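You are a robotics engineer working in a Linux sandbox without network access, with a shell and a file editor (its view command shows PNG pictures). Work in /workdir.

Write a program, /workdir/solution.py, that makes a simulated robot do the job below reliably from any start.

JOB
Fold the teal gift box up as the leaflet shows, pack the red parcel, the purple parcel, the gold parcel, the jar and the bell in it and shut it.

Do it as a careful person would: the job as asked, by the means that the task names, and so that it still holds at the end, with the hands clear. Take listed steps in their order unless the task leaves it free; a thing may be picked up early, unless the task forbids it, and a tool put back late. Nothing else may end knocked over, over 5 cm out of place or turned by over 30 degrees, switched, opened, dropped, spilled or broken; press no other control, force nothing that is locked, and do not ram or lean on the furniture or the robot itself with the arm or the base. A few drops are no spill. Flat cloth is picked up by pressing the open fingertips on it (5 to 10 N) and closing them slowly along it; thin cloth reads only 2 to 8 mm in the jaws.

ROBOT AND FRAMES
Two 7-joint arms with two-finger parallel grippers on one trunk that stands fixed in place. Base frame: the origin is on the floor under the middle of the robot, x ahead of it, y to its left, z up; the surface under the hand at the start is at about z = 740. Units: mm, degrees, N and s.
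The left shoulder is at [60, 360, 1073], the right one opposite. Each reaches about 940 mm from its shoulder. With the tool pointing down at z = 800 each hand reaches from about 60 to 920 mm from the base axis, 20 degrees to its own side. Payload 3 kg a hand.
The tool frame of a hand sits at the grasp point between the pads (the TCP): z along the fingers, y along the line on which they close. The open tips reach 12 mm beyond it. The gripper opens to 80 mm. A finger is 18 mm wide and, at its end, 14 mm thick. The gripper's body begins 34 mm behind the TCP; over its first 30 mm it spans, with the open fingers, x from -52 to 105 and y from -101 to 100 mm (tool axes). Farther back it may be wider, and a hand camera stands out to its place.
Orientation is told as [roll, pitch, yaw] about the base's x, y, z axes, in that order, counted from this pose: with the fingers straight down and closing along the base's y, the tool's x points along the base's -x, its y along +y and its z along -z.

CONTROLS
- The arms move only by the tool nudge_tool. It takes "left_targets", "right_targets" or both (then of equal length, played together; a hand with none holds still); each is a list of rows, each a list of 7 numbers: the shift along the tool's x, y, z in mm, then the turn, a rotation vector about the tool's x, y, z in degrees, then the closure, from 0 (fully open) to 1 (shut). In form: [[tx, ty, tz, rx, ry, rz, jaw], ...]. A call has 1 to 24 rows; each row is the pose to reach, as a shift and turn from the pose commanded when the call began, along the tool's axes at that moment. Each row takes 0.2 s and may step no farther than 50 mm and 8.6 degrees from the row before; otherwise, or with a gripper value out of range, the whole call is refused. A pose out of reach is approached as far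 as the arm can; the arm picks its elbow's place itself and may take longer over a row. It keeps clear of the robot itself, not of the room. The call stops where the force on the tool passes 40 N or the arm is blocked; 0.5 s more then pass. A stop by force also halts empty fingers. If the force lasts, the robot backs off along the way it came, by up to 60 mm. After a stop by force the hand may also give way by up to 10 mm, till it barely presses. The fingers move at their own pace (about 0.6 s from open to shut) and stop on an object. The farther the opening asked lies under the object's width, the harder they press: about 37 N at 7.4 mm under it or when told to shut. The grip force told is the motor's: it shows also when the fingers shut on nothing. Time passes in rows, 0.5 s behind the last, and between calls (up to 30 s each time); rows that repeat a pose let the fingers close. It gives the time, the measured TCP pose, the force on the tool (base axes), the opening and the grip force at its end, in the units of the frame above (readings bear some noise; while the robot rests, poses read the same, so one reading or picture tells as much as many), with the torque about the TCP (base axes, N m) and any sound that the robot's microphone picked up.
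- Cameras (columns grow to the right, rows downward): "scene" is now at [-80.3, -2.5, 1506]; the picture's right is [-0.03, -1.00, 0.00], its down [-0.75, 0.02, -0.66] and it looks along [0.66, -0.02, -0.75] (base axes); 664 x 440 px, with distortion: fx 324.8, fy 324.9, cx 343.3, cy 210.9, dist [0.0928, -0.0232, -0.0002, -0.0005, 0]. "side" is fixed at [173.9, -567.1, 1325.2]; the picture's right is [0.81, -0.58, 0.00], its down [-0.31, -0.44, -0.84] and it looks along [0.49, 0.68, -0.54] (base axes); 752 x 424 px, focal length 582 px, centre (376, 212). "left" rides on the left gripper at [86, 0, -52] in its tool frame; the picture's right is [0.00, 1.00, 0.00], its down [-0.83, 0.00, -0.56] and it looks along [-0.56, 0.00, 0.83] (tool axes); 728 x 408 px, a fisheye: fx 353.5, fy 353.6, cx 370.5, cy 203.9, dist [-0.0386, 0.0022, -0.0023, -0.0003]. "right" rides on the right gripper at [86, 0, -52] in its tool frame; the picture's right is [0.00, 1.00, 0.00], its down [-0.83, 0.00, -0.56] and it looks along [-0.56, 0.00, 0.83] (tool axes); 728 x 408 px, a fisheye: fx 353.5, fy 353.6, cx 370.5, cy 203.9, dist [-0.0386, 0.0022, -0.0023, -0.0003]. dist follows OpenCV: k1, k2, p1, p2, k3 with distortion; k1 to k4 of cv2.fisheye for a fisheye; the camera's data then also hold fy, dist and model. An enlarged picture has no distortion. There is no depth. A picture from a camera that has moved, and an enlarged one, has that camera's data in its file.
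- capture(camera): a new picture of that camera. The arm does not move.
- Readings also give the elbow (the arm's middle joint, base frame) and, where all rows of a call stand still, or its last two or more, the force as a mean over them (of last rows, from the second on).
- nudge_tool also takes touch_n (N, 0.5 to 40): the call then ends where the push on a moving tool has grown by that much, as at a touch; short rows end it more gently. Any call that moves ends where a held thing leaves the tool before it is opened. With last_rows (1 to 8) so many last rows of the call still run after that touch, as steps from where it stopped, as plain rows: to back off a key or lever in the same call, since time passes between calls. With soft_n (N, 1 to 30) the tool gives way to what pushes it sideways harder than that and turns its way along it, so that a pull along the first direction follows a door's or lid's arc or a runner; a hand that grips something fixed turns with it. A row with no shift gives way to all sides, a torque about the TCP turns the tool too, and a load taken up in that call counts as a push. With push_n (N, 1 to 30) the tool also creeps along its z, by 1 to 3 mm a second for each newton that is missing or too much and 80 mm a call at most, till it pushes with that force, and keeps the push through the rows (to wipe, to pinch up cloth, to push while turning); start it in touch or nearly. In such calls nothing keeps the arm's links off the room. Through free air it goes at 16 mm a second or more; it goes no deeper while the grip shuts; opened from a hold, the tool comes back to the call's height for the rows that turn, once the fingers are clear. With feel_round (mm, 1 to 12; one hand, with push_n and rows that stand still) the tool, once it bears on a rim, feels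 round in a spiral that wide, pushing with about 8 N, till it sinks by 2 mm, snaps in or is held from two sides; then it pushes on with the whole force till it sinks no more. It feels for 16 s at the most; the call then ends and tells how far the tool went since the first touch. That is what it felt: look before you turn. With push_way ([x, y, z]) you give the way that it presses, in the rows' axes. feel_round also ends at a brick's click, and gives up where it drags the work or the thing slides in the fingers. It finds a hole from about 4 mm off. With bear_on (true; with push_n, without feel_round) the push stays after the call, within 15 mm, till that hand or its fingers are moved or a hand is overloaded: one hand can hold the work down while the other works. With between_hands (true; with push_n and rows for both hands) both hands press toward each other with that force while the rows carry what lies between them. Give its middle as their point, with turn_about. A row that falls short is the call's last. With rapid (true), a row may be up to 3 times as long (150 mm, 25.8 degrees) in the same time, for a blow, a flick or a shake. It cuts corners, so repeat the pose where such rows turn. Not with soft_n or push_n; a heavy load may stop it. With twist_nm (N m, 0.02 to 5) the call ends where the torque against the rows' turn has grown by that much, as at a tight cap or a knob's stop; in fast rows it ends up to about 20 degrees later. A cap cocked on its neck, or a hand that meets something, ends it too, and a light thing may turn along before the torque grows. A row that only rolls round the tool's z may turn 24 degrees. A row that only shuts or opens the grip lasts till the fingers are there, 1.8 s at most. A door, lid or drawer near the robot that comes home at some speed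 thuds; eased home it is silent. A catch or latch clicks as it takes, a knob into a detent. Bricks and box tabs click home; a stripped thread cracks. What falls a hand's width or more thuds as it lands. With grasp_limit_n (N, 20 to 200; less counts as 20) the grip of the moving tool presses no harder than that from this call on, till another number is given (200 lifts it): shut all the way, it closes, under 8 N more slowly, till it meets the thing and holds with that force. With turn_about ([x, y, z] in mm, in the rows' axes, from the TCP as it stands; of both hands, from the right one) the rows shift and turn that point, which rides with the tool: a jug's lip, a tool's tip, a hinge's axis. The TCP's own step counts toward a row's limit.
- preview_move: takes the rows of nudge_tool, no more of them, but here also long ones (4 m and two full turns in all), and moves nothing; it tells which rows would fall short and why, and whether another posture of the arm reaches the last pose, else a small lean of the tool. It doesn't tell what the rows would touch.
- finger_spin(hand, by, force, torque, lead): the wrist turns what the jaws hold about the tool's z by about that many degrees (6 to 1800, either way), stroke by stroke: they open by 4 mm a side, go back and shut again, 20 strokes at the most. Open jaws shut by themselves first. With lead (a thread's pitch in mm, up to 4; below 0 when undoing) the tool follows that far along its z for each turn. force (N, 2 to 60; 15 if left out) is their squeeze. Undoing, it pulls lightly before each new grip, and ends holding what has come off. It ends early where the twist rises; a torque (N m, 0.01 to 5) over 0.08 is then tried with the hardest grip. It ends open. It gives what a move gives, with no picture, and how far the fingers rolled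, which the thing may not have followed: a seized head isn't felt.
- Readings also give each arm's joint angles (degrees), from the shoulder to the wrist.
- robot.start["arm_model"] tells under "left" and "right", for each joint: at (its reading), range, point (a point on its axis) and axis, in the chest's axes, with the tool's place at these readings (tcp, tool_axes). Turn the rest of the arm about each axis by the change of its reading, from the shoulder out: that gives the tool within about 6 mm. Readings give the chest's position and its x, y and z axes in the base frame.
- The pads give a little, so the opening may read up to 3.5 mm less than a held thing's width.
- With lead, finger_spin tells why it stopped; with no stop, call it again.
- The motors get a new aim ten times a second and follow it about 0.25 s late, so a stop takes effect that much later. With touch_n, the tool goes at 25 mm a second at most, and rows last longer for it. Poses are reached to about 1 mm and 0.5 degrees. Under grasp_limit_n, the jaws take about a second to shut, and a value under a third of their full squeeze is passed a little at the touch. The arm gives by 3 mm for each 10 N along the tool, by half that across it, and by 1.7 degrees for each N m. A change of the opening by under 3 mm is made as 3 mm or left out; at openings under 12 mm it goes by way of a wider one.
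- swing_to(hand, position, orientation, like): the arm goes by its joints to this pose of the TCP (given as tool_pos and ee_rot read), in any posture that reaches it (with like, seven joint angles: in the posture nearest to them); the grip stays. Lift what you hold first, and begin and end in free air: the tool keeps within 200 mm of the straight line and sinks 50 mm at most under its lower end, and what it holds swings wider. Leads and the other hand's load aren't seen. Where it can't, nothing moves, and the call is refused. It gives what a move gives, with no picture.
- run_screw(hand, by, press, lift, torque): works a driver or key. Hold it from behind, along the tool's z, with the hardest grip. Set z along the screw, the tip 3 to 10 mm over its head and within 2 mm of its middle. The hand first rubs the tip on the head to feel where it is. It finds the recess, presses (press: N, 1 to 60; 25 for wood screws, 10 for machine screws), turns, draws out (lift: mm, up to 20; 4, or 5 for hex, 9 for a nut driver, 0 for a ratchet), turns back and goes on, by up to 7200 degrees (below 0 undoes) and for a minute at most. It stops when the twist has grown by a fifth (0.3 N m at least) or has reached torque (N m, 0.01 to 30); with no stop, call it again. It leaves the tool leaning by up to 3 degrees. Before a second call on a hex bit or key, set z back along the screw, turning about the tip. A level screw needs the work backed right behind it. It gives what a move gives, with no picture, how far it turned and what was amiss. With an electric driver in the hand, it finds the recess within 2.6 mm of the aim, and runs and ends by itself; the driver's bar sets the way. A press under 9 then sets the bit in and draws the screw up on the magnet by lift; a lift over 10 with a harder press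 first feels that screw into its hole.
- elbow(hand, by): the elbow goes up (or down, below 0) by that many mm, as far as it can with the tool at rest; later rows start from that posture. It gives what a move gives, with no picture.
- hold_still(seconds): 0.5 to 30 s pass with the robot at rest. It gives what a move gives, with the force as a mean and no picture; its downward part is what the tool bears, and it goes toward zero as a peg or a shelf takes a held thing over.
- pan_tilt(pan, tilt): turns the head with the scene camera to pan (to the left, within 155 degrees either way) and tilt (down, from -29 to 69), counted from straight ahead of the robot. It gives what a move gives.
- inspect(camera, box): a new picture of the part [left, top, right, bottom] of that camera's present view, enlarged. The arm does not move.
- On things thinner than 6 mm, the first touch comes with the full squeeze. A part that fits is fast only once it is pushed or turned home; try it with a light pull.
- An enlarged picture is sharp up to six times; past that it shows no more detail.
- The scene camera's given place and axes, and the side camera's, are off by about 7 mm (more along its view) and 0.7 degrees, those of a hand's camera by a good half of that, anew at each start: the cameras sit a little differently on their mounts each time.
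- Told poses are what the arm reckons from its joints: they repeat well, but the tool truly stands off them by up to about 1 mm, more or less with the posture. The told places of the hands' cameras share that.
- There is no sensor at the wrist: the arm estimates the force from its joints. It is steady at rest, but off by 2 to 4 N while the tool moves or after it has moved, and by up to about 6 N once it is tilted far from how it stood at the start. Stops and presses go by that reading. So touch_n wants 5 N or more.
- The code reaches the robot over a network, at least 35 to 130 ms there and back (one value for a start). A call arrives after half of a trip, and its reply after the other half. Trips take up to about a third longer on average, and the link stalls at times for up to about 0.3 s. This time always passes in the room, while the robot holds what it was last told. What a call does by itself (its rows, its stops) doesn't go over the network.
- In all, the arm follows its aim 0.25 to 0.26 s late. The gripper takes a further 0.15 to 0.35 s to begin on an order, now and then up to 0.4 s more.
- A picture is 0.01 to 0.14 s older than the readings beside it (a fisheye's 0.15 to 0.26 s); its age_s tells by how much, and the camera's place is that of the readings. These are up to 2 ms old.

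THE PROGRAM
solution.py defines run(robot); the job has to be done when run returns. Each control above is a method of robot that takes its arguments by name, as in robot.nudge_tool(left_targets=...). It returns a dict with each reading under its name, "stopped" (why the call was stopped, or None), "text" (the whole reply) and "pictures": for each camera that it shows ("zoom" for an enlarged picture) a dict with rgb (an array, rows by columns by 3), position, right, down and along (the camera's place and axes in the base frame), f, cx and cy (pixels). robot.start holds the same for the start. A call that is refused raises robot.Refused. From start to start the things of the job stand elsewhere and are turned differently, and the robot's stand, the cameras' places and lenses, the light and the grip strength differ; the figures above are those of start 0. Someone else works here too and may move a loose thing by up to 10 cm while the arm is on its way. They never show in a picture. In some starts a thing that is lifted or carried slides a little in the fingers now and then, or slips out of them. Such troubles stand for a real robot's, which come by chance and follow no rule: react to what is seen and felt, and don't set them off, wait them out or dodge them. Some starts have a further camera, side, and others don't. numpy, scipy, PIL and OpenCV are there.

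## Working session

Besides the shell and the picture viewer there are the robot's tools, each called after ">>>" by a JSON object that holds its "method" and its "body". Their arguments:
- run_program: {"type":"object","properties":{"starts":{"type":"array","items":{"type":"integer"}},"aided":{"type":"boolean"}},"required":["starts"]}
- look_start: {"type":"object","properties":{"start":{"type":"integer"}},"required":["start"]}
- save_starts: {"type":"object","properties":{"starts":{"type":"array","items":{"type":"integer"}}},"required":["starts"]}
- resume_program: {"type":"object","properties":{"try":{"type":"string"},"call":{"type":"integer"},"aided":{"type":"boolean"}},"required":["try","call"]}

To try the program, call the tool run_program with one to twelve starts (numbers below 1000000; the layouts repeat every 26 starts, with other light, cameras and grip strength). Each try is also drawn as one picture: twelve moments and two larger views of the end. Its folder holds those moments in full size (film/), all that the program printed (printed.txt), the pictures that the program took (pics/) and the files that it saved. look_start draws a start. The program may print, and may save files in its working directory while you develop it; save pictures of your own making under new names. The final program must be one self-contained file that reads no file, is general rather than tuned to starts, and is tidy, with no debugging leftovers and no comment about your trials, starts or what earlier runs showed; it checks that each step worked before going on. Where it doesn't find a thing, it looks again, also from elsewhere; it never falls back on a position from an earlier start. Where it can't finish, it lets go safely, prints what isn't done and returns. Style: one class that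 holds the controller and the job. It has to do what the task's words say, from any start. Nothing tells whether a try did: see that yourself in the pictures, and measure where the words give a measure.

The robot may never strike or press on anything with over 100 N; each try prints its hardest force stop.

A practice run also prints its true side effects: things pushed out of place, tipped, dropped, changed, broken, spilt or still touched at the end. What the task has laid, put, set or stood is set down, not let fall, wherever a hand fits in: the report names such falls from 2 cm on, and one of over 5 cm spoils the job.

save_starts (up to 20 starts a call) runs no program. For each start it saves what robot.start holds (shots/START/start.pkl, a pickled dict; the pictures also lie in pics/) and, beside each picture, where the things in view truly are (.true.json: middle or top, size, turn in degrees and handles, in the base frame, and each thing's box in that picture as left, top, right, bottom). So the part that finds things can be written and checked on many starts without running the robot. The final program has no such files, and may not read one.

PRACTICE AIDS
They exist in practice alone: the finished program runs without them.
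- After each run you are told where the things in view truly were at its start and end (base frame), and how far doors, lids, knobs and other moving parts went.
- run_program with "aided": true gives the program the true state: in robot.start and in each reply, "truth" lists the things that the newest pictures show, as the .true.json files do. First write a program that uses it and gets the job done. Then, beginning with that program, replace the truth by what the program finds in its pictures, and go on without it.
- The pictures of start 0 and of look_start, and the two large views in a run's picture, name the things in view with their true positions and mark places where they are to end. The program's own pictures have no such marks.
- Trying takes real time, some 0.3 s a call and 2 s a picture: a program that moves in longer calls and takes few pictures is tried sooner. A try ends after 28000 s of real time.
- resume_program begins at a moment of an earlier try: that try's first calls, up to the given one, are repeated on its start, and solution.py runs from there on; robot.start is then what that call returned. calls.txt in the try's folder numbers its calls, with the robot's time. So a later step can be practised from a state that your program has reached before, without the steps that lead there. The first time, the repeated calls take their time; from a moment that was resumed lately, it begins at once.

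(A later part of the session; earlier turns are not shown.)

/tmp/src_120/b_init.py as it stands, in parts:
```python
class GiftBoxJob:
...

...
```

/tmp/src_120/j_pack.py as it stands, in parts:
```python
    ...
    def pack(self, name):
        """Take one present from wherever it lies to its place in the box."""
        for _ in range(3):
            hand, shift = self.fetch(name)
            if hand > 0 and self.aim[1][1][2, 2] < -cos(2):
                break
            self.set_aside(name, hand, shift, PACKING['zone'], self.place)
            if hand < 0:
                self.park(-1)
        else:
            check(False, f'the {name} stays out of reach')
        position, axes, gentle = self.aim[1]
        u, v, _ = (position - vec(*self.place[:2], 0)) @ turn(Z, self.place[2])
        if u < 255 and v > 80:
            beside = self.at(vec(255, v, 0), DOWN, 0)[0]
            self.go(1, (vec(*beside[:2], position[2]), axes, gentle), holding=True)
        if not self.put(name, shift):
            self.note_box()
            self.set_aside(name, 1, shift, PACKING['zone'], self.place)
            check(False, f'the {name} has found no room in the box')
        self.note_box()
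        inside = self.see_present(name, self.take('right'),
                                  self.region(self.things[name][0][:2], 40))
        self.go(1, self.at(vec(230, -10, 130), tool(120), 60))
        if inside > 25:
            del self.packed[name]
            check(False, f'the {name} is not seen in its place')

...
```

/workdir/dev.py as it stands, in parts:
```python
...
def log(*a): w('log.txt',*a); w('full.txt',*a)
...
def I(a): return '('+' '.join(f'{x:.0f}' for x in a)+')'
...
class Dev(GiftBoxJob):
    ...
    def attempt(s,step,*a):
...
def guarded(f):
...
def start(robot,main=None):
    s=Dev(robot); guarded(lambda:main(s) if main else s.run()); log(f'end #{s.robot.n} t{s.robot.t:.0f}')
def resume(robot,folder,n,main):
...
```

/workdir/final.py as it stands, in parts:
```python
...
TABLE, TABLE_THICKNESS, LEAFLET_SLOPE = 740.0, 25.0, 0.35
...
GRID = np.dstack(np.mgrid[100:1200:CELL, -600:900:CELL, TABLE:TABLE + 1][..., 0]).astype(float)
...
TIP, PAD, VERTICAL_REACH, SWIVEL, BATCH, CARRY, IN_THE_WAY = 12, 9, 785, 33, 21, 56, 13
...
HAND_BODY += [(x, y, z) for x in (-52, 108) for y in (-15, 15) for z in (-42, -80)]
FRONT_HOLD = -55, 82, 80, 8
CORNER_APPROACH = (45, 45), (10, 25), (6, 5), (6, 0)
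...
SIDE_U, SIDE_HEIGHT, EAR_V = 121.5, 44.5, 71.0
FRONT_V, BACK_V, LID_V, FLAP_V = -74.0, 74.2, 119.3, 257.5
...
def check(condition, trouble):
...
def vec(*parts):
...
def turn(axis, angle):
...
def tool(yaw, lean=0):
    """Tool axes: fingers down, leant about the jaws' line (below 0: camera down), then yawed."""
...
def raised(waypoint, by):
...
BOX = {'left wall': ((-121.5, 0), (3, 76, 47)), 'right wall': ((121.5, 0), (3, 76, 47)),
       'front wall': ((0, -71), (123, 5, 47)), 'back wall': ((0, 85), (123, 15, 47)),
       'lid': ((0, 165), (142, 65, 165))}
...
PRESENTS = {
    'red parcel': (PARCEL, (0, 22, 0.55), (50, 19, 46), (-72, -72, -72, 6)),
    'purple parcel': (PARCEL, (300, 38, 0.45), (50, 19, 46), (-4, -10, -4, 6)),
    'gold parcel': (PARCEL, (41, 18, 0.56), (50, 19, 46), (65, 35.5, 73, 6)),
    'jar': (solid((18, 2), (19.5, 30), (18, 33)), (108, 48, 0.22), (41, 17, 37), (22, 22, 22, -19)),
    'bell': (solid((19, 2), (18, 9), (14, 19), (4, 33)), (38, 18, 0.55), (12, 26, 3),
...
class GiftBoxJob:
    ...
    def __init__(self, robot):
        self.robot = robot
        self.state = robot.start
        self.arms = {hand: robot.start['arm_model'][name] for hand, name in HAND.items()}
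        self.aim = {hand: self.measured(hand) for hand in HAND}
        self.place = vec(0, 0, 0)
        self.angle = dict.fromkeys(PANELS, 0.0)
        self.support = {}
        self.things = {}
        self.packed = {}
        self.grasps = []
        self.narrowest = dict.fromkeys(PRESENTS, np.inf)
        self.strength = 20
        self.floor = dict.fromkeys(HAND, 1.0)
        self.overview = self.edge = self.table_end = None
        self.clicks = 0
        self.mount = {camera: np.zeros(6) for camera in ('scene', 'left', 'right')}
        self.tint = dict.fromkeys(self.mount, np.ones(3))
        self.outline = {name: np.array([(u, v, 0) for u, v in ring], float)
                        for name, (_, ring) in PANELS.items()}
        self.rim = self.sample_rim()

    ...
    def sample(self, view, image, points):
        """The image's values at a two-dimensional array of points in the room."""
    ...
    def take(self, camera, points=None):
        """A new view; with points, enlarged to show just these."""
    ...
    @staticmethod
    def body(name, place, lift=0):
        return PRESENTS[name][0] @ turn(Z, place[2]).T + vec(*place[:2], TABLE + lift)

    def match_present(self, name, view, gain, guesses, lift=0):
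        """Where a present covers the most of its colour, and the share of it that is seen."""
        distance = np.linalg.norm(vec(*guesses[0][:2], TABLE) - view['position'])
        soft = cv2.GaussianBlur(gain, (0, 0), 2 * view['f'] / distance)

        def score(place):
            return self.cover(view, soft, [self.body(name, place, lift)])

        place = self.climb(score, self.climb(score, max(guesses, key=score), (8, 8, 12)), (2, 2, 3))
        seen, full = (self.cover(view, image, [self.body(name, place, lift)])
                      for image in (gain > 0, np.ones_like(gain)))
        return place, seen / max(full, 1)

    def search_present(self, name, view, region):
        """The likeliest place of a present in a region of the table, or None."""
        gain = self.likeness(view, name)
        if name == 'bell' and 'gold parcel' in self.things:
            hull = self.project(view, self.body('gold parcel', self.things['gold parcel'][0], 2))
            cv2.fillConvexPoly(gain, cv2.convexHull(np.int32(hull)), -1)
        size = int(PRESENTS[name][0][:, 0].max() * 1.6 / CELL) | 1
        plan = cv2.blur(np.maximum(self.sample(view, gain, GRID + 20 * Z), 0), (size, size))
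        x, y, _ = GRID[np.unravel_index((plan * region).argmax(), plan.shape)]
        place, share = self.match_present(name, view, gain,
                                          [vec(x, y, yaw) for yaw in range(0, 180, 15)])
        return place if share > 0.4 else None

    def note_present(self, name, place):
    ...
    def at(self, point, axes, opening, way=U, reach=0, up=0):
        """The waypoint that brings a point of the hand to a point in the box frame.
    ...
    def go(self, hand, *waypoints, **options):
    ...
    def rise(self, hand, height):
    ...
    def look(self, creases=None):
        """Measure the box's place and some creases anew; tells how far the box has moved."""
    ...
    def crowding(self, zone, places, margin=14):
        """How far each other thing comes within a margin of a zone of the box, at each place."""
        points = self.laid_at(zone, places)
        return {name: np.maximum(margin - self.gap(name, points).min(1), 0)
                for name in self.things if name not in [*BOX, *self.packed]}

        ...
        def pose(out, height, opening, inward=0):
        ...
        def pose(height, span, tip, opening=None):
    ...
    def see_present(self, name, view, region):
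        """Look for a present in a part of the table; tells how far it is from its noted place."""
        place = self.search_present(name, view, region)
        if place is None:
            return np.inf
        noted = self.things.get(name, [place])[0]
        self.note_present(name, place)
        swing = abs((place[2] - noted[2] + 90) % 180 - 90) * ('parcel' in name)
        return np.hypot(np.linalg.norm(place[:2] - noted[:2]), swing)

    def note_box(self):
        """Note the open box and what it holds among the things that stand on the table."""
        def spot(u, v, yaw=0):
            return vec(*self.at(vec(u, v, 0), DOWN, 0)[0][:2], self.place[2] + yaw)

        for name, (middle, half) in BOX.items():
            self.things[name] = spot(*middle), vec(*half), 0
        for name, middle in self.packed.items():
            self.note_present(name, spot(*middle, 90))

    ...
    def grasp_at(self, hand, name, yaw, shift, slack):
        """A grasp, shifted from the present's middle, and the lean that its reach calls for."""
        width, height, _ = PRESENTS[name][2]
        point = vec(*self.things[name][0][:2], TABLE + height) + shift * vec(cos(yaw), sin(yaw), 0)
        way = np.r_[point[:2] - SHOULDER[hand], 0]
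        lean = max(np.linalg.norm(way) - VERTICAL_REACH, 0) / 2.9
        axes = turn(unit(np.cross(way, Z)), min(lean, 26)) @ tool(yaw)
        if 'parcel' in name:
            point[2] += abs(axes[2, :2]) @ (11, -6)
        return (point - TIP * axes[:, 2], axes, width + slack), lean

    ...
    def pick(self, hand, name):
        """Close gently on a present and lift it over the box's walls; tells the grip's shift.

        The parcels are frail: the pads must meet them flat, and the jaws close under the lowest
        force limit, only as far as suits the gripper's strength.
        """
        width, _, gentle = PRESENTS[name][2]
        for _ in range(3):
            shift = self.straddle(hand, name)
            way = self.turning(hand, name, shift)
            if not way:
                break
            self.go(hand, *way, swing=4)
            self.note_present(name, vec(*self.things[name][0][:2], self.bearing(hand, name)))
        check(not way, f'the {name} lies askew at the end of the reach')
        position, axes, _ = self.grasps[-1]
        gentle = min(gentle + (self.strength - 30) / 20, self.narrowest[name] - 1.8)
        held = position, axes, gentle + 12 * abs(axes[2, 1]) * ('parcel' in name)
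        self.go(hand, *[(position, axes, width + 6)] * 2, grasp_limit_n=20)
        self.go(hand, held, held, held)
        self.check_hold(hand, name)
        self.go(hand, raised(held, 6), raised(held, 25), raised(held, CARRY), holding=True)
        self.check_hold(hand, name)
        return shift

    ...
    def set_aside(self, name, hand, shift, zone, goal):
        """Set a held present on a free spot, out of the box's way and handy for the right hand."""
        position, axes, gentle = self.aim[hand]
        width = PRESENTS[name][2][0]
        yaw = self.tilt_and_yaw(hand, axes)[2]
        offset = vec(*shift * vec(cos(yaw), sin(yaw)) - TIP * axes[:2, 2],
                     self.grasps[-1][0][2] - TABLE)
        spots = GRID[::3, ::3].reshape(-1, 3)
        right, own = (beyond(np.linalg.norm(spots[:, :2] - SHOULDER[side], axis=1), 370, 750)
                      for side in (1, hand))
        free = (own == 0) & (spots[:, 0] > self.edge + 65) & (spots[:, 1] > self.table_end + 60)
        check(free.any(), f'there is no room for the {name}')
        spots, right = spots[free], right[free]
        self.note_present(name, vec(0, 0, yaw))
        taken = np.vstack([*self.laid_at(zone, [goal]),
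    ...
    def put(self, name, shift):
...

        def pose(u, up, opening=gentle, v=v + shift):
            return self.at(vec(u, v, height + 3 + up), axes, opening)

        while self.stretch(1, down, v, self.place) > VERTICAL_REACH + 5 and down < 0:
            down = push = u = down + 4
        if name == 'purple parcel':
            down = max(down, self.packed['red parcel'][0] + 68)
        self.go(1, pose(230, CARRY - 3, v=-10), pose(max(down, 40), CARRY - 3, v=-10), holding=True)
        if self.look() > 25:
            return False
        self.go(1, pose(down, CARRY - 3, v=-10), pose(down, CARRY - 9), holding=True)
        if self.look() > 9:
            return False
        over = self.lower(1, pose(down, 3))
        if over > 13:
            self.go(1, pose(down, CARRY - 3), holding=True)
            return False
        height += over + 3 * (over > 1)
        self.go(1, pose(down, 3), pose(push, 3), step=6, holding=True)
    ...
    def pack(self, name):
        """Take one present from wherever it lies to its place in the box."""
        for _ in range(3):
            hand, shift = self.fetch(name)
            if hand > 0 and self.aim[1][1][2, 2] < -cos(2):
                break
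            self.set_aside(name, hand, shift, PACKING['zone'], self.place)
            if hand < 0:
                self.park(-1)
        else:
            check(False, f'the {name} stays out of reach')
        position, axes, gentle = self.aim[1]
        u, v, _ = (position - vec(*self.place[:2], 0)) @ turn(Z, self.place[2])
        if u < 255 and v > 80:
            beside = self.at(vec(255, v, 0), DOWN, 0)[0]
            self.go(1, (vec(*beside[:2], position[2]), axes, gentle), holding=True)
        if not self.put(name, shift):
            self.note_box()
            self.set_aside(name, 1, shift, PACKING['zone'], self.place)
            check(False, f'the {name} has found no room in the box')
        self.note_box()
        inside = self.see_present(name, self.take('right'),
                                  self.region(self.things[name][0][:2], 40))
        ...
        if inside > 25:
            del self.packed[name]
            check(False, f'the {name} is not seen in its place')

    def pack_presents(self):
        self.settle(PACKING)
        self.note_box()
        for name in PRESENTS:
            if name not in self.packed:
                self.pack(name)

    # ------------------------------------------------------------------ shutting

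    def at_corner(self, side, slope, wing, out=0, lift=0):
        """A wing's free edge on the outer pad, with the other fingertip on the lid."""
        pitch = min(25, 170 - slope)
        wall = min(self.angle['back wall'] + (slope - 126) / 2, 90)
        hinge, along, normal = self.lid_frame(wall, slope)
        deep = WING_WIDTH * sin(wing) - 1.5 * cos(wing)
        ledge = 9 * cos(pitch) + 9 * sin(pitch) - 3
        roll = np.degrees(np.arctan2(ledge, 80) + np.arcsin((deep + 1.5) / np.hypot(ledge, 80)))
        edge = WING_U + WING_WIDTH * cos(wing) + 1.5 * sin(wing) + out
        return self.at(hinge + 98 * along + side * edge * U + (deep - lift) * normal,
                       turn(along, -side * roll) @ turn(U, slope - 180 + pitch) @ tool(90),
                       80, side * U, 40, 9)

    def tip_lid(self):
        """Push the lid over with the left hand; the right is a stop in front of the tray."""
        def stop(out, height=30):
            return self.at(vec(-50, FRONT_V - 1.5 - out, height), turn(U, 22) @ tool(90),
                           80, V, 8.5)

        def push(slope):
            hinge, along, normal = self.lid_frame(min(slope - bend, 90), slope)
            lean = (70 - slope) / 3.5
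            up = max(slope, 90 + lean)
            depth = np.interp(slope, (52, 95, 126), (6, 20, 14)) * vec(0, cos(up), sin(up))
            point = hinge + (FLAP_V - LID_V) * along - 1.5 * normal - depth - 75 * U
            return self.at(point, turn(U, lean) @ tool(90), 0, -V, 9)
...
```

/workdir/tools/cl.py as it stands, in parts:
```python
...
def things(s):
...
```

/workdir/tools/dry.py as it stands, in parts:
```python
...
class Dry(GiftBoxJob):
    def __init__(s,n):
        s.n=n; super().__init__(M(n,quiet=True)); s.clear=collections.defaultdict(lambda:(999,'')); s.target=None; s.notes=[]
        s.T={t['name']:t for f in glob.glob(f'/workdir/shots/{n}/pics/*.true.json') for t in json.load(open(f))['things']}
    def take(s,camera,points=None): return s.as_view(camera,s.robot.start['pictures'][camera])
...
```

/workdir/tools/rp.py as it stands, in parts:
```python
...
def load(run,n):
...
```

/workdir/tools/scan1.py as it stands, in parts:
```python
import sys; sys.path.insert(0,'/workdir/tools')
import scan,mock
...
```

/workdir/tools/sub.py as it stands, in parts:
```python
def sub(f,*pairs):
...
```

```bash
cd /workdir; python - <<'E'
import sys; sys.path.insert(0,'/workdir/tools')
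from sub import sub
sub('a_head.py',
"""FRONT_HOLD = -55""",
"""# The heights at which a present may stand in the box: on its floor, or on another present.
LEVELS = 3, 37
FRONT_HOLD = -55""")
sub('b_init.py',"""        self.packed = {}
""","""        self.packed = {}
        self.strays = {}
""")
sub('d_table.py',
"def body(name, place, lift=0):","def body(name, place, level=0):",
"TABLE + lift)","TABLE + level)",
"guesses, lift=0):","guesses, level):",
"soft, [self.body(name, place, lift)])","soft, [self.body(name, place, level)])",
"image, [self.body(name, place, lift)])","image, [self.body(name, place, level)])",
'''    def search_present(self, name, view, region):
        """The likeliest place of a present in a region of the table, or None."""''',
'''    def search_present(self, name, view, region, level):
        """The likeliest place of a present in a region, at a level over the table, or None."""''',
"""        plan = cv2.blur(np.maximum(self.sample(view, gain, GRID + 20 * Z), 0), (size, size))
""","""        plan = self.sample(view, gain, GRID + (level + 20) * Z)
        plan = cv2.blur(np.maximum(plan, 0), (size, size))
""",
"[vec(x, y, yaw) for yaw in range(0, 180, 15)])","[vec(x, y, yaw) for yaw in range(0, 180, 15)], level)")
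sub('f_place.py',"if name not in [*BOX, *self.packed]}","if name not in [*BOX, *self.packed, *self.strays]}")
sub('j_pack.py',
"place = self.search_present(name, view, region)","place = self.search_present(name, view, region, self.strays.get(name, 0))",
"""        width, height, _ = PRESENTS[name][2]
        point =""","""        width, height, _ = PRESENTS[name][2]
        height += self.strays.get(name, 0)
        point =""",
"""        self.go(hand, raised(held, 6), raised(held, 25), raised(held, CARRY), holding=True)
""","""        lift = CARRY - self.strays.get(name, 0)
        self.go(hand, *[raised(held, min(by, lift)) for by in (6, 25, lift)], holding=True)
""",
"self.grasps[-1][0][2] - TABLE)","self.grasps[-1][0][2] - TABLE - self.strays.pop(name, 0))",
"""        self.go(1, pose(230, CARRY - 3, v=-10), pose(max(down, 40), CARRY - 3, v=-10), holding=True)
""","""        self.go(1, *[pose(stop, CARRY - 3, v=min(v, -10)) for stop in (230, max(down, 40))],
                holding=True)
""",
"pose(down, CARRY - 3, v=-10), pose(down, CARRY - 9)","pose(down, CARRY - 3, v=min(v, -10)), pose(down, CARRY - 9)",
"""        u, v, _ = (position - vec(*self.place[:2], 0)) @ turn(Z, self.place[2])
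        if u < 255""","""        u, v = self.on_box(position)
        self.strays.setdefault(name, 0)
        if u < 255""",
"""            check(False, f'the {name} is not seen in its place')

    def pack_presents(self):
""","""            check(False, f'the {name} is not seen in its place')
        del self.strays[name]

    def look_inside(self, name):
        \"\"\"See whether a present that has got away lies in the box, and on which level.

        The bell may stay anywhere on the floor, and the jar where it leaves room for the bell.
        \"\"\"
        del self.strays[name]
        self.rise(1, 130)
        self.go(1, *[self.at(vec(230, -10, 130), tool(120), 80)] * 2)
        self.look()
        self.note_box()
        views, finds = [], []
        for u, yaw in ((45, 180), (25, 90)):
            self.go(1, *[self.at(vec(u, -10, 130), tool(yaw), 80)] * 2)
            views.append(self.take('right'))
        self.go(1, self.at(vec(230, -10, 130), tool(120), 80))
        region = (abs(self.on_box(GRID)) < (SIDE_U, BACK_V)).all(-1)
        for level in LEVELS:
            first, second = (self.search_present(name, view, region, level) for view in views)
            if first is not None and second is not None:
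                finds.append((np.linalg.norm(first[:2] - second[:2]), level, second))
        off, level, place = min(finds, default=(np.inf, 0, self.place))
        u, v = self.on_box(place)
        if off < 16 and abs(u) < SIDE_U and abs(v) < BACK_V:
            self.note_present(name, place)
            if level == LEVELS[0] and (name == 'bell' or name == 'jar' and v < -9):
                self.packed[name] = u, v
            else:
                self.strays[name] = level

    def pack_presents(self):
        for name in list(self.strays):
            self.look_inside(name)
""",
'''    def note_box(self):''','''    def on_box(self, points):
        """The u and v of points in the room."""
        return (points[..., :2] - self.place[:2]) @ turn(Z, self.place[2])[:2, :2]

    def note_box(self):''')
E
python tools/build.py; awk 'length>100' final.py; grep -n "search_present\|match_present" final.py; sed -n '/^#28[0-9]/,$p' runs/108_start21/log.txt | head -30; ls runs/108_start21/state_*; ls runs/108_start2000/state_* | tr '\n' ' '
```

```text
460:    def match_present(self, name, view, gain, guesses, level):
473:    def search_present(self, name, view, region, level):
483:        place, share = self.match_present(name, view, gain,
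891:            self.search_presents()
1344:    def search_presents(self):
1353:        place = self.search_present(name, view, region, self.strays.get(name, 0))
1631:            first, second = (self.search_present(name, view, region, level) for view in views)
#288 t459 pack_presents 
  #291 look (507 229 -91) d(2 1 -0) sh0.48 err(-1.2 0.8 -0.9) 
  place (547 200 -90) margin 21 edge 467
  #296 look (504 230 -91) d(-1 -3 0) sh0.45 err(-2.5 -2.4 -0.6) 
  #301 conf (504 231 -91) d(-0 0 -0) sh0.45 err(-2.8 -2.4 -0.7) 
  #310 look (547 198 -91) d(2 0 -1) sh0.41 err(-0.8 -0.8 -0.9) 
  stay (547 198 -91) margin 13 edge 467
!! pack_presents: the red parcel is not in the grip
#323 t505 pack_presents 
  #325 look (547 198 -91) d(0 0 -0) sh0.43 err(-0.8 -0.7 -0.9) 
  stay (547 198 -91) margin 13 edge 467
  #339 look (549 199 -90) d(-1 1 1) sh0.39 err(-1.5 0.5 -0.1) 
  #344 look (549 199 -91) d(-0 1 -1) sh0.31 err(-1.6 1.3 -0.7) 
!! pack_presents: the purple parcel has been moved
#359 t547 pack_presents 
  #361 look (547 198 -91) d(1 -2 -0) sh0.44 err(-0.8 -0.5 -0.9) 
  stay (547 198 -91) margin 13 edge 467
  #375 look (549 199 -90) d(-1 2 1) sh0.37 err(-2.1 1.0 -0.3) 
  #380 look (548 198 -90) d(1 -1 0) sh0.40 err(-1.1 -0.3 -0.2) 
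  #400 look (549 198 -90) d(-0 1 0) sh0.39 err(-1.5 0.8 -0.2) 
  #405 look (548 198 -90) d(0 -1 -0) sh0.41 err(-1.3 -0.3 -0.2) 
  #425 look (546 198 -90) d(0 -1 0) sh0.26 err(-0.9 -1.5 -0.2) 
  #430 look (547 198 -90) d(0 1 0) sh0.30 err(-0.9 -1.0 -0.1) 
  #450 look (546 198 -90) d(-0 -1 -0) sh0.30 err(-1.0 -1.7 -0.2) 
  #455 look (549 198 -90) d(0 2 0) sh0.36 err(-0.9 0.7 -0.2) 
#464 t665 shut 
  #471 conf (548 199 -91) d(-0 -0 -0) sh0.57 err(-2.2 -0.0 -0.6) 
  #473 shut? False BW38/39 LID2/0 FL/59
  #476 look (548 198 -91) d(1 -0 -0) sh0.54 err(-0.8 -0.4 -0.6) 
  stay (548 198 -91) margin 99 edge 467
runs/108_start21/state_0.pkl
runs/108_start21/state_10.pkl
runs/108_start21/state_137.pkl
runs/108_start21/state_177.pkl
runs/108_start21/state_18.pkl
runs/108_start21/state_224.pkl
runs/108_start21/state_288.pkl
runs/108_start21/state_31.pkl
runs/108_start21/state_323.pkl
runs/108_start21/state_359.pkl
runs/108_start21/state_43.pkl
runs/108_start21/state_464.pkl
runs/108_start21/state_534.pkl
runs/108_start21/state_69.pkl
runs/108_start21/state_84.pkl
runs/108_start21/state_98.pkl
runs/108_start2000/state_0.pkl runs/108_start2000/state_105.pkl runs/108_start2000/state_11.pkl runs/108_start2000/state_121.pkl runs/108_start2000/state_162.pkl runs/108_start2000/state_18.pkl runs/108_start2000/state_203.pkl runs/108_start2000/state_252.pkl runs/108_start2000/state_299.pkl runs/108_start2000/state_31.pkl runs/108_start2000/state_340.pkl runs/108_start2000/state_406.pkl runs/108_start2000/state_43.pkl runs/108_start2000/state_461.pkl runs/108_start2000/state_534.pkl runs/108_start2000/state_69.pkl runs/108_start2000/state_86.pkl 
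```

```bash
cd /workdir; python - <<'E'
import sys; sys.path.insert(0,'/workdir/tools')
from sub import sub
sub('j_pack.py',"""        self.strays.setdefault(name, 0)
        if u < 255""","""        if u < 255""",
"""        if not self.put(name, shift):""","""        self.strays.setdefault(name, 0)
        if not self.put(name, shift):""")
E
python tools/build.py
cat > droptest.py <<'E'
"""Practice only: lets presents go over the box to exercise the recovery."""
import sys; sys.path.insert(0,'/workdir')
from dev import *
def rig(s,script):
    put=s.put
    def dropping(name,shift):
        if not script.get(name): return put(name,shift)
        u,v=script[name].pop(0); w,h,_=PRESENTS[name][2]; axes=tool(90 if 'parcel' in name else 180); g=s.aim[1][2]
        P=lambda u,o:s.at(vec(u,v,h+CARRY),axes,o)
        s.go(1,P(230,g),P(u,g),holding=True); s.go(1,*[P(u,w+8)]*3); log(f'   let go {name} at {u} {v}')
        raise RuntimeError('test drop')
    s.put=dropping
    li=s.look_inside
    def look_inside(name):
        li(name); t=s.robot.truth.get(name)
        log(f'   inside {name}: strays {s.strays} packed {name in s.packed} at {I(s.on_box(s.things[name][0]))} true {I(s.on_box(np.array(t["centre"])))} z{t["centre"][2]} tilt {t.get("tilt")}')
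    s.look_inside=look_inside
def packing(script):
    def main(s):
        rig(s,script)
        any(s.attempt(s.pack_presents) for _ in range(12))
    return main
E
cat > solution.py <<'E'
import sys; sys.path.insert(0,'/workdir')
from droptest import *
def run(robot):
    resume(robot,'108_start21',323,packing({'red parcel':[(20,-10)],'purple parcel':[(40,-10)],'gold parcel':[(65,-10)],'jar':[(70,-19),(22,-19)],'bell':[(22,-12),(22,30)]}))
E
```

```text
(no output)
```

>>> {"method": "resume_program", "body": {"try": "108_start21", "call": 323, "aided": true}}

```text
start 21: the program ran to its end; ended at 508 s after 0 calls; force stops 2, the hardest at 41 N; side effects: red parcel was let fall 4 cm into its place; picture: runs/121_start21/film.png
truly, at the start (base frame, mm): teal gift box middle [656.0, 169.0, 741.0], turned -29.0 degrees; red parcel middle [548.0, -86.0, 757.0], turned 163.0 degrees; teal gift box inside top [657.0, 171.0, 743.0], turned -29.0 degrees; purple parcel middle [646.0, -215.0, 757.0], turned -10.0 degrees; gold parcel middle [792.0, -71.0, 757.0], turned -147.0 degrees; jar middle [526.0, -219.0, 756.0], turned -113.0 degrees; bell middle [684.0, -89.0, 757.0], turned 24.0 degrees; teal gift box left side middle [530.0, 238.0, 741.0], turned to 0.0 degrees (shut 90.0, open 0.0); teal gift box left back ear middle [576.0, 323.0, 741.0], turned to 0.0 degrees (shut 90.0, open 0.0); teal gift box left front ear middle [482.0, 151.0, 741.0], turned to -0.0 degrees (shut 90.0, open 0.0); teal gift box back wall middle [703.0, 254.0, 741.0], turned to -0.0 degrees (shut 90.0, open 0.0); teal gift box front wall middle [610.0, 84.0, 741.0], turned to -0.0 degrees (shut 90.0, open 0.0); teal gift box left lid wing middle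 [630.0, 401.0, 741.0], turned to 0.0 degrees (shut 90.0, open 0.0); teal gift box wall top middle [597.0, 62.0, 741.0], turned to -0.0 degrees (shut 90.0, open 0.0); teal gift box inner wall middle [585.0, 39.0, 741.0], turned to 0.0 degrees (shut 90.0, open 0.0); teal gift box lid middle [747.0, 334.0, 741.0], turned to 0.0 degrees (shut 90.0, open 0.0)
truly, at the end (base frame, mm): teal gift box middle [600.0, 196.0, 742.0], turned -90.0 degrees; red parcel middle [549.0, -84.0, 757.0], turned 162.0 degrees; teal gift box inside top [601.0, 196.0, 743.0], turned -90.0 degrees; purple parcel middle [646.0, -215.0, 757.0], turned -10.0 degrees; gold parcel middle [792.0, -71.0, 757.0], turned -147.0 degrees; jar middle [526.0, -219.0, 756.0], turned -113.0 degrees; bell middle [684.0, -89.0, 757.0], turned 24.0 degrees; teal gift box right front ear middle [531.0, 71.0, 778.0], turned to 95.1 degrees (shut 90.0, open 0.0); teal gift box right side middle [599.0, 55.0, 753.0], turned to 31.2 degrees (shut 90.0, open 0.0); teal gift box right back ear middle [668.0, 69.0, 775.0], turned to 94.7 degrees (shut 90.0, open 0.0); rattle middle [523.0, 665.0, 780.0], turned -90.0 degrees; yellow seat middle [553.0, -345.0, 751.0], turned 3.0 degrees; red saddle middle [648.0, -345.0, 760.0], turned -5.0 degrees; teal gift box inner wall middle [476.0, 197.0, 772.0], turned to 35.3 degrees (shut 90.0, open 0.0); teal gift box right lid wing middle [790.0, 62.0, 742.0], turned to 0.5 degrees (shut 90.0, open 0.0); teal gift box front wall middle [503.0, 197.0, 743.0], turned to 3.5 degrees (shut 90.0, open 0.0)
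truly, parts that move: teal gift box left side turns from 90 (shut) to 0 (open) degrees: 0 at the start, 0 to 160.6 on the way, 91.7 at the end; teal gift box left back ear turns from 90 (shut) to 0 (open) degrees: 0 at the start, -78 to 146.7 on the way, 80.9 at the end; teal gift box left front ear turns from 90 (shut) to 0 (open) degrees: -0 at the start, -78 to 162.4 on the way, 87.4 at the end; teal gift box back wall turns from 90 (shut) to 0 (open) degrees: -0 at the start, -1.6 to 1.6 on the way, -0 at the end; teal gift box front wall turns from 90 (shut) to 0 (open) degrees: -0 at the start, -5.5 to 91.7 on the way, 3.5 at the end; teal gift box left lid wing turns from 90 (shut) to 0 (open) degrees: 0 at the start, 0 to 1 on the way, 0.9 at the end; teal gift box wall top turns from 90 (shut) to 0 (open) degrees: -0 at the start, -0 to 100.1 on the way, 49.9 at the end; teal gift box inner wall turns from 90 (shut) to 0 (open) degrees: 0 at the start, 0 to 70.5 on the way, 35.3 at the end
EXCEPTION .attempt(s.pack_presents) for _ in range(12))
        ~~~~~~~~~^^^^^^^^^^^^^^^^^
  File "/workdir/dev.py", line 79, in attempt
    pickle.dump(d,open(f'state_{s.robot.n}.pkl','wb'))
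    ~~~~~~~~~~~^^^^^^^^^^^^^^^^^^^^^^^^^^^^^^^^^^^^^^^
AttributeError: Can't get local object 'rig.<locals>.dropping'
```

```bash
cd /workdir; cat > droptest.py <<'E'
"""Practice only: lets presents go over the box to exercise the recovery."""
import sys; sys.path.insert(0,'/workdir')
from dev import *
class Drop(Dev):
    script={}
    def put(s,name,shift):
        if not s.script.get(name): return super().put(name,shift)
        u,v=s.script[name].pop(0); w,h,_=PRESENTS[name][2]; axes=tool(90 if 'parcel' in name else 180); g=s.aim[1][2]
        P=lambda u,o:s.at(vec(u,v,h+CARRY),axes,o)
        s.go(1,P(230,g),P(u,g),holding=True); s.go(1,*[P(u,w+8)]*3); log(f'   let go {name} at {u} {v}')
        raise RuntimeError('test drop')
    def look_inside(s,name):
        super().look_inside(name); t=s.robot.truth.get(name)
        if t and name in s.things: log(f'   inside {name}: strays {s.strays} packed {name in s.packed} at {I(s.on_box(s.things[name][0]))} true {I(s.on_box(np.array(t["centre"])))} z{t["centre"][2]} tilt {t.get("tilt")}')
def go(robot,scripts):
    import json,glob
    b=[t for t in robot.start['truth'] if t['name']=='teal gift box'][0]['centre']
    def c(n): return [t for f in glob.glob(f'/workdir/shots/{n}/pics/*.true.json') for t in json.load(open(f))['things'] if t['name']=='teal gift box'][0]['centre']
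    n=min(scripts,key=lambda n:np.linalg.norm(np.subtract(c(n),b)))
    Drop.script=scripts[n]; s=Drop(robot); guarded(s.run); log(f'end #{s.robot.n} t{s.robot.t:.0f}')
E
cat > solution.py <<'E'
import sys; sys.path.insert(0,'/workdir')
from droptest import *
def run(robot):
    go(robot,{0:{'red parcel':[(20,-10)],'jar':[(70,-19),(22,-19)],'bell':[(22,-12),(22,30)]},
              2:{'purple parcel':[(40,-10)],'gold parcel':[(65,-10)],'jar':[(40,-19)],'bell':[(30,15)]},
              21:{'red parcel':[(105,-10)],'jar':[(110,-19)],'bell':[(40,-10)]},
              4:{'gold parcel':[(95,-10)],'jar':[(22,10)],'bell':[(75,-10)]}})
E
for d in runs/11[5]_start* runs/120_*; do echo -n "$(basename $d):$(wc -l < $d/calls.txt) "; done
```

```text
115_start3000:502 115_start3001:529 115_start3002:571 115_start3003:659 115_start3004:491 115_start3005:533 115_start3006:513 115_start3007:497 115_start3008:514 115_start3009:171 115_start3010:559 115_start3011:550 120_start3121:680 120_start3124:670 120_start3126:714 120_start3127:526 120_start3131:557 120_start3132:718 120_start3133:626 120_start3139:591 120_start3140:581 120_start3142:495 120_start3143:562 120_start3144:482 
```

>>> {"method": "run_program", "body": {"starts": [0,2,21,4], "aided": true}}

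```text
start 0: the program ran to its end; ended at 1004 s after 672 calls; force stops 1, the hardest at 40 N; side effects: wish jar was dropped, not set down; jar was let fall 5 cm into its place; bell was let fall 5 cm into its place; picture: runs/122_start0/film.png
truly, at the start (base frame, mm): teal gift box middle [568.0, 123.0, 741.0], turned 4.0 degrees; red parcel middle [501.0, -100.0, 757.0], turned 152.0 degrees; teal gift box inside top [568.0, 125.0, 743.0], turned 4.0 degrees; purple parcel middle [614.0, -102.0, 757.0], turned -93.0 degrees; gold parcel middle [708.0, -207.0, 757.0], turned -125.0 degrees; jar middle [551.0, -200.0, 756.0], turned 7.0 degrees; bell middle [725.0, -69.0, 757.0], turned 180.0 degrees; teal gift box right back ear middle [705.0, 229.0, 741.0], turned to 0.0 degrees (shut 90.0, open 0.0); red saddle middle [598.0, -345.0, 760.0], turned -5.0 degrees; teal gift box back wall middle [561.0, 220.0, 741.0], turned to -0.0 degrees (shut 90.0, open 0.0); teal gift box right lid wing middle [688.0, 323.0, 741.0], turned to 0.0 degrees (shut 90.0, open 0.0); teal gift box lid middle [555.0, 311.0, 741.0], turned to 0.0 degrees (shut 90.0, open 0.0); teal gift box right side middle [712.0, 133.0, 741.0], turned to 0.0 degrees (shut 90.0, open 0.0); wooden elephant middle [714.0, -452.0, 791.0], turned -86.0 degrees; red wheel with axle middle [598.0, -470.0, 768.0], turned -69.0 degrees; yellow seat middle [503.0, -345.0, 751.0], turned 3.0 degrees
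truly, at the end (base frame, mm): teal gift box middle [494.0, 182.0, 741.0], turned -90.0 degrees; red parcel middle [495.0, 261.0, 760.0], turned 180.0 degrees; teal gift box inside top [496.0, 182.0, 743.0], turned -90.0 degrees; purple parcel middle [498.0, 211.0, 760.0], turned 180.0 degrees; gold parcel middle [498.0, 111.0, 760.0], turned -180.0 degrees; jar middle [474.0, 160.0, 759.0], turned 41.0 degrees; bell middle [549.0, 164.0, 756.0], turned -16.0 degrees; rattle middle [473.0, 665.0, 780.0], turned -90.0 degrees; red wheel with axle middle [518.0, -470.0, 768.0], turned -69.0 degrees; red wheel with axle middle [598.0, -470.0, 768.0], turned -69.0 degrees; yellow seat middle [503.0, -345.0, 751.0], turned 3.0 degrees; wooden elephant middle [714.0, -452.0, 791.0], turned -86.0 degrees; teal gift box left lid wing middle [651.0, 310.0, 825.0], turned to 51.9 degrees (shut 90.0, open 0.0); red saddle middle [598.0, -345.0, 760.0], turned -5.0 degrees; teal gift box left side middle [494.0, 303.0, 764.0], turned to 91.1 degrees (shut 90.0, open 0.0); silver parcel middle [473.0, 780.0, 757.0], turned -88.0 degrees
truly, parts that move: teal gift box right back ear turns from 90 (shut) to 0 (open) degrees: 0 at the start, -75.5 to 159.8 on the way, 88.8 at the end; teal gift box back wall turns from 90 (shut) to 0 (open) degrees: -0 at the start, -1.4 to 47.5 on the way, 38.8 at the end; teal gift box right lid wing turns from 90 (shut) to 0 (open) degrees: 0 at the start, 0 to 93.4 on the way, 51.7 at the end; teal gift box lid turns from 90 (shut) to 0 (open) degrees: 0 at the start, -0.2 to 13 on the way, 0.1 at the end; teal gift box right side turns from 90 (shut) to 0 (open) degrees: 0 at the start, 0 to 159.8 on the way, 91.6 at the end; teal gift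 box lid flap turns from 90 (shut) to 0 (open) degrees: 0 at the start, -2.4 to 106.2 on the way, 59.4 at the end; teal gift box front wall turns from 90 (shut) to 0 (open) degrees: -0 at the start, -0 to 91.2 on the way, 89.4 at the end; teal gift box left side turns from 90 (shut) to 0 (open) degrees: 0 at the start, 0 to 159.2 on the way, 91.1 at the end

start 2: the program ran to its end; ended at 922 s after 627 calls; force stops 0; side effects: wish parcel gold was dropped, not set down; wish bell was dropped, not set down; gold parcel was let fall 5 cm into its place; jar was let fall 5 cm into its place; bell was let fall 5 cm into its place; picture: runs/122_start2/film.png
truly, at the start (base frame, mm): teal gift box middle [532.0, 159.0, 741.0], turned 18.0 degrees; red parcel middle [470.0, -79.0, 757.0], turned -2.0 degrees; teal gift box inside top [531.0, 160.0, 743.0], turned 18.0 degrees; purple parcel middle [808.0, -160.0, 757.0], turned -145.0 degrees; gold parcel middle [656.0, -165.0, 757.0], turned 176.0 degrees; jar middle [466.0, -269.0, 756.0], turned 79.0 degrees; bell middle [437.0, -186.0, 757.0], turned 104.0 degrees; red saddle middle [548.0, -395.0, 760.0], turned -5.0 degrees; teal gift box right side middle [669.0, 204.0, 741.0], turned to 0.0 degrees (shut 90.0, open 0.0); yellow seat middle [453.0, -395.0, 751.0], turned 3.0 degrees; teal gift box right back ear middle [639.0, 295.0, 741.0], turned to 0.0 degrees (shut 90.0, open 0.0); teal gift box right front ear middle [700.0, 109.0, 741.0], turned to -0.0 degrees (shut 90.0, open 0.0); teal gift box back wall middle [502.0, 251.0, 741.0], turned to -0.0 degrees (shut 90.0, open 0.0); teal gift box front wall middle [562.0, 67.0, 741.0], turned to -0.0 degrees (shut 90.0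, open 0.0); wish box leaflet middle [905.0, 138.0, 873.0], turned -93.0 degrees; red wheel with axle middle [548.0, -520.0, 768.0], turned -69.0 degrees
truly, at the end (base frame, mm): teal gift box middle [486.0, 211.0, 741.0], turned -89.0 degrees; red parcel middle [488.0, 291.0, 760.0], turned 3.0 degrees; teal gift box inside top [488.0, 211.0, 743.0], turned -89.0 degrees; purple parcel middle [484.0, 241.0, 760.0], turned -177.0 degrees; gold parcel middle [483.0, 141.0, 760.0], turned -179.0 degrees; jar middle [441.0, 194.0, 763.0], turned 2.0 degrees; bell middle [527.0, 203.0, 756.0], turned 169.0 degrees; rattle middle [423.0, 615.0, 780.0], turned -90.0 degrees; red wheel with axle middle [468.0, -520.0, 768.0], turned -69.0 degrees; red wheel with axle middle [548.0, -520.0, 768.0], turned -69.0 degrees; wooden elephant middle [664.0, -502.0, 791.0], turned -86.0 degrees; red saddle middle [548.0, -395.0, 760.0], turned -5.0 degrees; yellow seat middle [453.0, -395.0, 751.0], turned 3.0 degrees; teal gift box left lid wing middle [640.0, 340.0, 827.0], turned to 51.9 degrees (shut 90.0, open 0.0); silver parcel middle [423.0, 730.0, 757.0], turned -88.0 degrees; teal gift box left side middle [485.0, 332.0, 764.0], turned to 91.5 degrees (shut 90.0, open 0.0)
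truly, parts that move: teal gift box right side turns from 90 (shut) to 0 (open) degrees: 0 at the start, 0 to 159.4 on the way, 91.6 at the end; teal gift box right back ear turns from 90 (shut) to 0 (open) degrees: 0 at the start, -74.5 to 159.7 on the way, 89.1 at the end; teal gift box right front ear turns from 90 (shut) to 0 (open) degrees: -0 at the start, -74.5 to 156.4 on the way, 89.6 at the end; teal gift box back wall turns from 90 (shut) to 0 (open) degrees: -0 at the start, -1.4 to 47.9 on the way, 39.9 at the end; teal gift box front wall turns from 90 (shut) to 0 (open) degrees: -0 at the start, -0 to 91.1 on the way, 89.4 at the end; teal gift box lid flap turns from 90 (shut) to 0 (open) degrees: 0 at the start, -2.7 to 105.7 on the way, 59 at the end; teal gift box lid turns from 90 (shut) to 0 (open) degrees: -0 at the start, -0.3 to 12.6 on the way, 0.4 at the end; teal gift box left side turns from 90 (shut) to 0 (open) degrees: 0 at the start, 0 to 159.1 on the way, 91.5 at the end

start 21: the program ran to its end; ended at 761 s after 497 calls; force stops 1, the hardest at 40 N; side effects: red parcel was let fall 3 cm into its place; picture: runs/122_start21/film.png
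truly, at the start (base frame, mm): teal gift box middle [656.0, 169.0, 741.0], turned -29.0 degrees; red parcel middle [548.0, -86.0, 757.0], turned 163.0 degrees; teal gift box inside top [657.0, 171.0, 743.0], turned -29.0 degrees; purple parcel middle [646.0, -215.0, 757.0], turned -10.0 degrees; gold parcel middle [792.0, -71.0, 757.0], turned -147.0 degrees; jar middle [526.0, -219.0, 756.0], turned -113.0 degrees; bell middle [684.0, -89.0, 757.0], turned 24.0 degrees; teal gift box left side middle [530.0, 238.0, 741.0], turned to 0.0 degrees (shut 90.0, open 0.0); teal gift box left back ear middle [576.0, 323.0, 741.0], turned to 0.0 degrees (shut 90.0, open 0.0); teal gift box left front ear middle [482.0, 151.0, 741.0], turned to -0.0 degrees (shut 90.0, open 0.0); teal gift box back wall middle [703.0, 254.0, 741.0], turned to -0.0 degrees (shut 90.0, open 0.0); teal gift box front wall middle [610.0, 84.0, 741.0], turned to -0.0 degrees (shut 90.0, open 0.0); teal gift box left lid wing middle [630.0, 401.0, 741.0], turned to 0.0 degrees (shut 90.0, open 0.0); teal gift box wall top middle [597.0, 62.0, 741.0], turned to -0.0 degrees (shut 90.0, open 0.0); teal gift box inner wall middle [585.0, 39.0, 741.0], turned to 0.0 degrees (shut 90.0, open 0.0); teal gift box lid middle [747.0, 334.0, 741.0], turned to 0.0 degrees (shut 90.0, open 0.0)
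truly, at the end (base frame, mm): teal gift box middle [548.0, 192.0, 741.0], turned -90.0 degrees; red parcel middle [536.0, 106.0, 768.0], turned -180.0 degrees; teal gift box inside top [549.0, 192.0, 743.0], turned -90.0 degrees; purple parcel middle [646.0, -215.0, 757.0], turned -10.0 degrees; gold parcel middle [792.0, -71.0, 757.0], turned -147.0 degrees; jar middle [526.0, -219.0, 756.0], turned -113.0 degrees; bell middle [684.0, -89.0, 757.0], turned 24.0 degrees; rattle middle [523.0, 665.0, 780.0], turned -90.0 degrees; red wheel with axle middle [568.0, -470.0, 768.0], turned -69.0 degrees; red wheel with axle middle [648.0, -470.0, 768.0], turned -69.0 degrees; yellow seat middle [553.0, -345.0, 751.0], turned 3.0 degrees; teal gift box left side middle [548.0, 313.0, 764.0], turned to 91.6 degrees (shut 90.0, open 0.0); silver parcel middle [523.0, 780.0, 757.0], turned -88.0 degrees; teal gift box left front ear middle [477.0, 284.0, 763.0], turned to 89.6 degrees (shut 90.0, open 0.0); red saddle middle [648.0, -345.0, 760.0], turned -5.0 degrees; teal gift box left lid wing middle [704.0, 320.0, 826.0], turned to 51.8 degrees (shut 90.0, open 0.0)
truly, parts that move: teal gift box left side turns from 90 (shut) to 0 (open) degrees: 0 at the start, 0 to 159.4 on the way, 91.6 at the end; teal gift box left back ear turns from 90 (shut) to 0 (open) degrees: 0 at the start, -74.3 to 159.2 on the way, 88.2 at the end; teal gift box left front ear turns from 90 (shut) to 0 (open) degrees: -0 at the start, -74.3 to 161.3 on the way, 89.6 at the end; teal gift box back wall turns from 90 (shut) to 0 (open) degrees: -0 at the start, -1.4 to 48.1 on the way, 39 at the end; teal gift box front wall turns from 90 (shut) to 0 (open) degrees: -0 at the start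, -0.4 to 91.2 on the way, 89.4 at the end; teal gift box left lid wing turns from 90 (shut) to 0 (open) degrees: 0 at the start, 0 to 93.5 on the way, 51.8 at the end; teal gift box wall top turns from 90 (shut) to 0 (open) degrees: -0 at the start, -0 to 99.1 on the way, 81.3 at the end; teal gift box inner wall turns from 90 (shut) to 0 (open) degrees: 0 at the start, 0 to 101.1 on the way, 97.7 at the end

start 4: the program ran to its end; ended at 1085 s after 779 calls; force stops 12, the hardest at 40 N; side effects: wish parcel gold broken; picture: runs/122_start4/film.png
truly, at the start (base frame, mm): teal gift box middle [588.0, 320.0, 741.0], turned -1.0 degrees; red parcel middle [481.0, -34.0, 757.0], turned -64.0 degrees; teal gift box inside top [588.0, 321.0, 743.0], turned -1.0 degrees; purple parcel middle [633.0, -62.0, 757.0], turned -171.0 degrees; gold parcel middle [603.0, 37.0, 757.0], turned -161.0 degrees; jar middle [593.0, -154.0, 756.0], turned 86.0 degrees; bell middle [761.0, -71.0, 757.0], turned 112.0 degrees; red saddle middle [598.0, -245.0, 760.0], turned -5.0 degrees; yellow seat middle [503.0, -245.0, 751.0], turned 3.0 degrees; red wheel with axle middle [518.0, -370.0, 768.0], turned -69.0 degrees; red wheel with axle middle [598.0, -370.0, 768.0], turned -69.0 degrees; teal gift box left front ear middle [442.0, 223.0, 741.0], turned to -0.0 degrees (shut 90.0, open 0.0); teal gift box left side middle [444.0, 322.0, 741.0], turned to 0.0 degrees (shut 90.0, open 0.0); teal gift box front wall middle [586.0, 223.0, 741.0], turned to -0.0 degrees (shut 90.0, open 0.0); teal gift box wall top middle [586.0, 197.0, 741.0], turned to -0.0 degrees (shut 90.0, open 0.0); teal gift box inner wall middle [585.0, 172.0, 741.0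], turned to 0.0 degrees (shut 90.0, open 0.0)
truly, at the end (base frame, mm): teal gift box middle [479.0, 297.0, 741.0], turned -91.0 degrees; red parcel middle [487.0, 369.0, 760.0], turned 179.0 degrees; teal gift box inside top [481.0, 297.0, 743.0], turned -91.0 degrees; purple parcel middle [483.0, 301.0, 760.0], turned 179.0 degrees; gold parcel middle [466.0, 240.0, 765.0], turned 178.0 degrees; jar middle [593.0, -154.0, 756.0], turned 86.0 degrees; bell middle [761.0, -71.0, 757.0], turned 112.0 degrees; teal gift box left lid wing middle [643.0, 421.0, 821.0], turned to 51.8 degrees (shut 90.0, open 0.0); teal gift box left side middle [482.0, 418.0, 764.0], turned to 91.6 degrees (shut 90.0, open 0.0); teal gift box left front ear middle [411.0, 391.0, 763.0], turned to 89.6 degrees (shut 90.0, open 0.0); teal gift box left back ear middle [553.0, 391.0, 763.0], turned to 88.4 degrees (shut 90.0, open 0.0); red wheel with axle middle [518.0, -370.0, 768.0], turned -69.0 degrees; rattle middle [473.0, 765.0, 780.0], turned -90.0 degrees; teal gift box wall top middle [408.0, 299.0, 787.0], turned to 83.6 degrees (shut 90.0, open 0.0); red wheel with axle middle [598.0, -370.0, 768.0], turned -69.0 degrees; teal gift box lid flap middle [700.0, 292.0, 867.0], turned to 59.2 degrees (shut 90.0, open 0.0)
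truly, parts that move: teal gift box left front ear turns from 90 (shut) to 0 (open) degrees: -0 at the start, -74.1 to 149.4 on the way, 89.6 at the end; teal gift box left side turns from 90 (shut) to 0 (open) degrees: 0 at the start, 0 to 159.3 on the way, 91.6 at the end; teal gift box front wall turns from 90 (shut) to 0 (open) degrees: -0 at the start, -1.8 to 91 on the way, 89.4 at the end; teal gift box wall top turns from 90 (shut) to 0 (open) degrees: -0 at the start, -0.4 to 99.3 on the way, 83.6 at the end; teal gift box inner wall turns from 90 (shut) to 0 (open) degrees: 0 at the start, -0.3 to 109.8 on the way, 95.4 at the end; teal gift box left lid wing turns from 90 (shut) to 0 (open) degrees: 0 at the start, 0 to 93.7 on the way, 51.8 at the end; teal gift box lid turns from 90 (shut) to 0 (open) degrees: 0 at the start, -0.7 to 12.9 on the way, -0.7 at the end; teal gift box lid flap turns from 90 (shut) to 0 (open) degrees: 0 at the start, -2.5 to 106 on the way, 59.2 at the end
```

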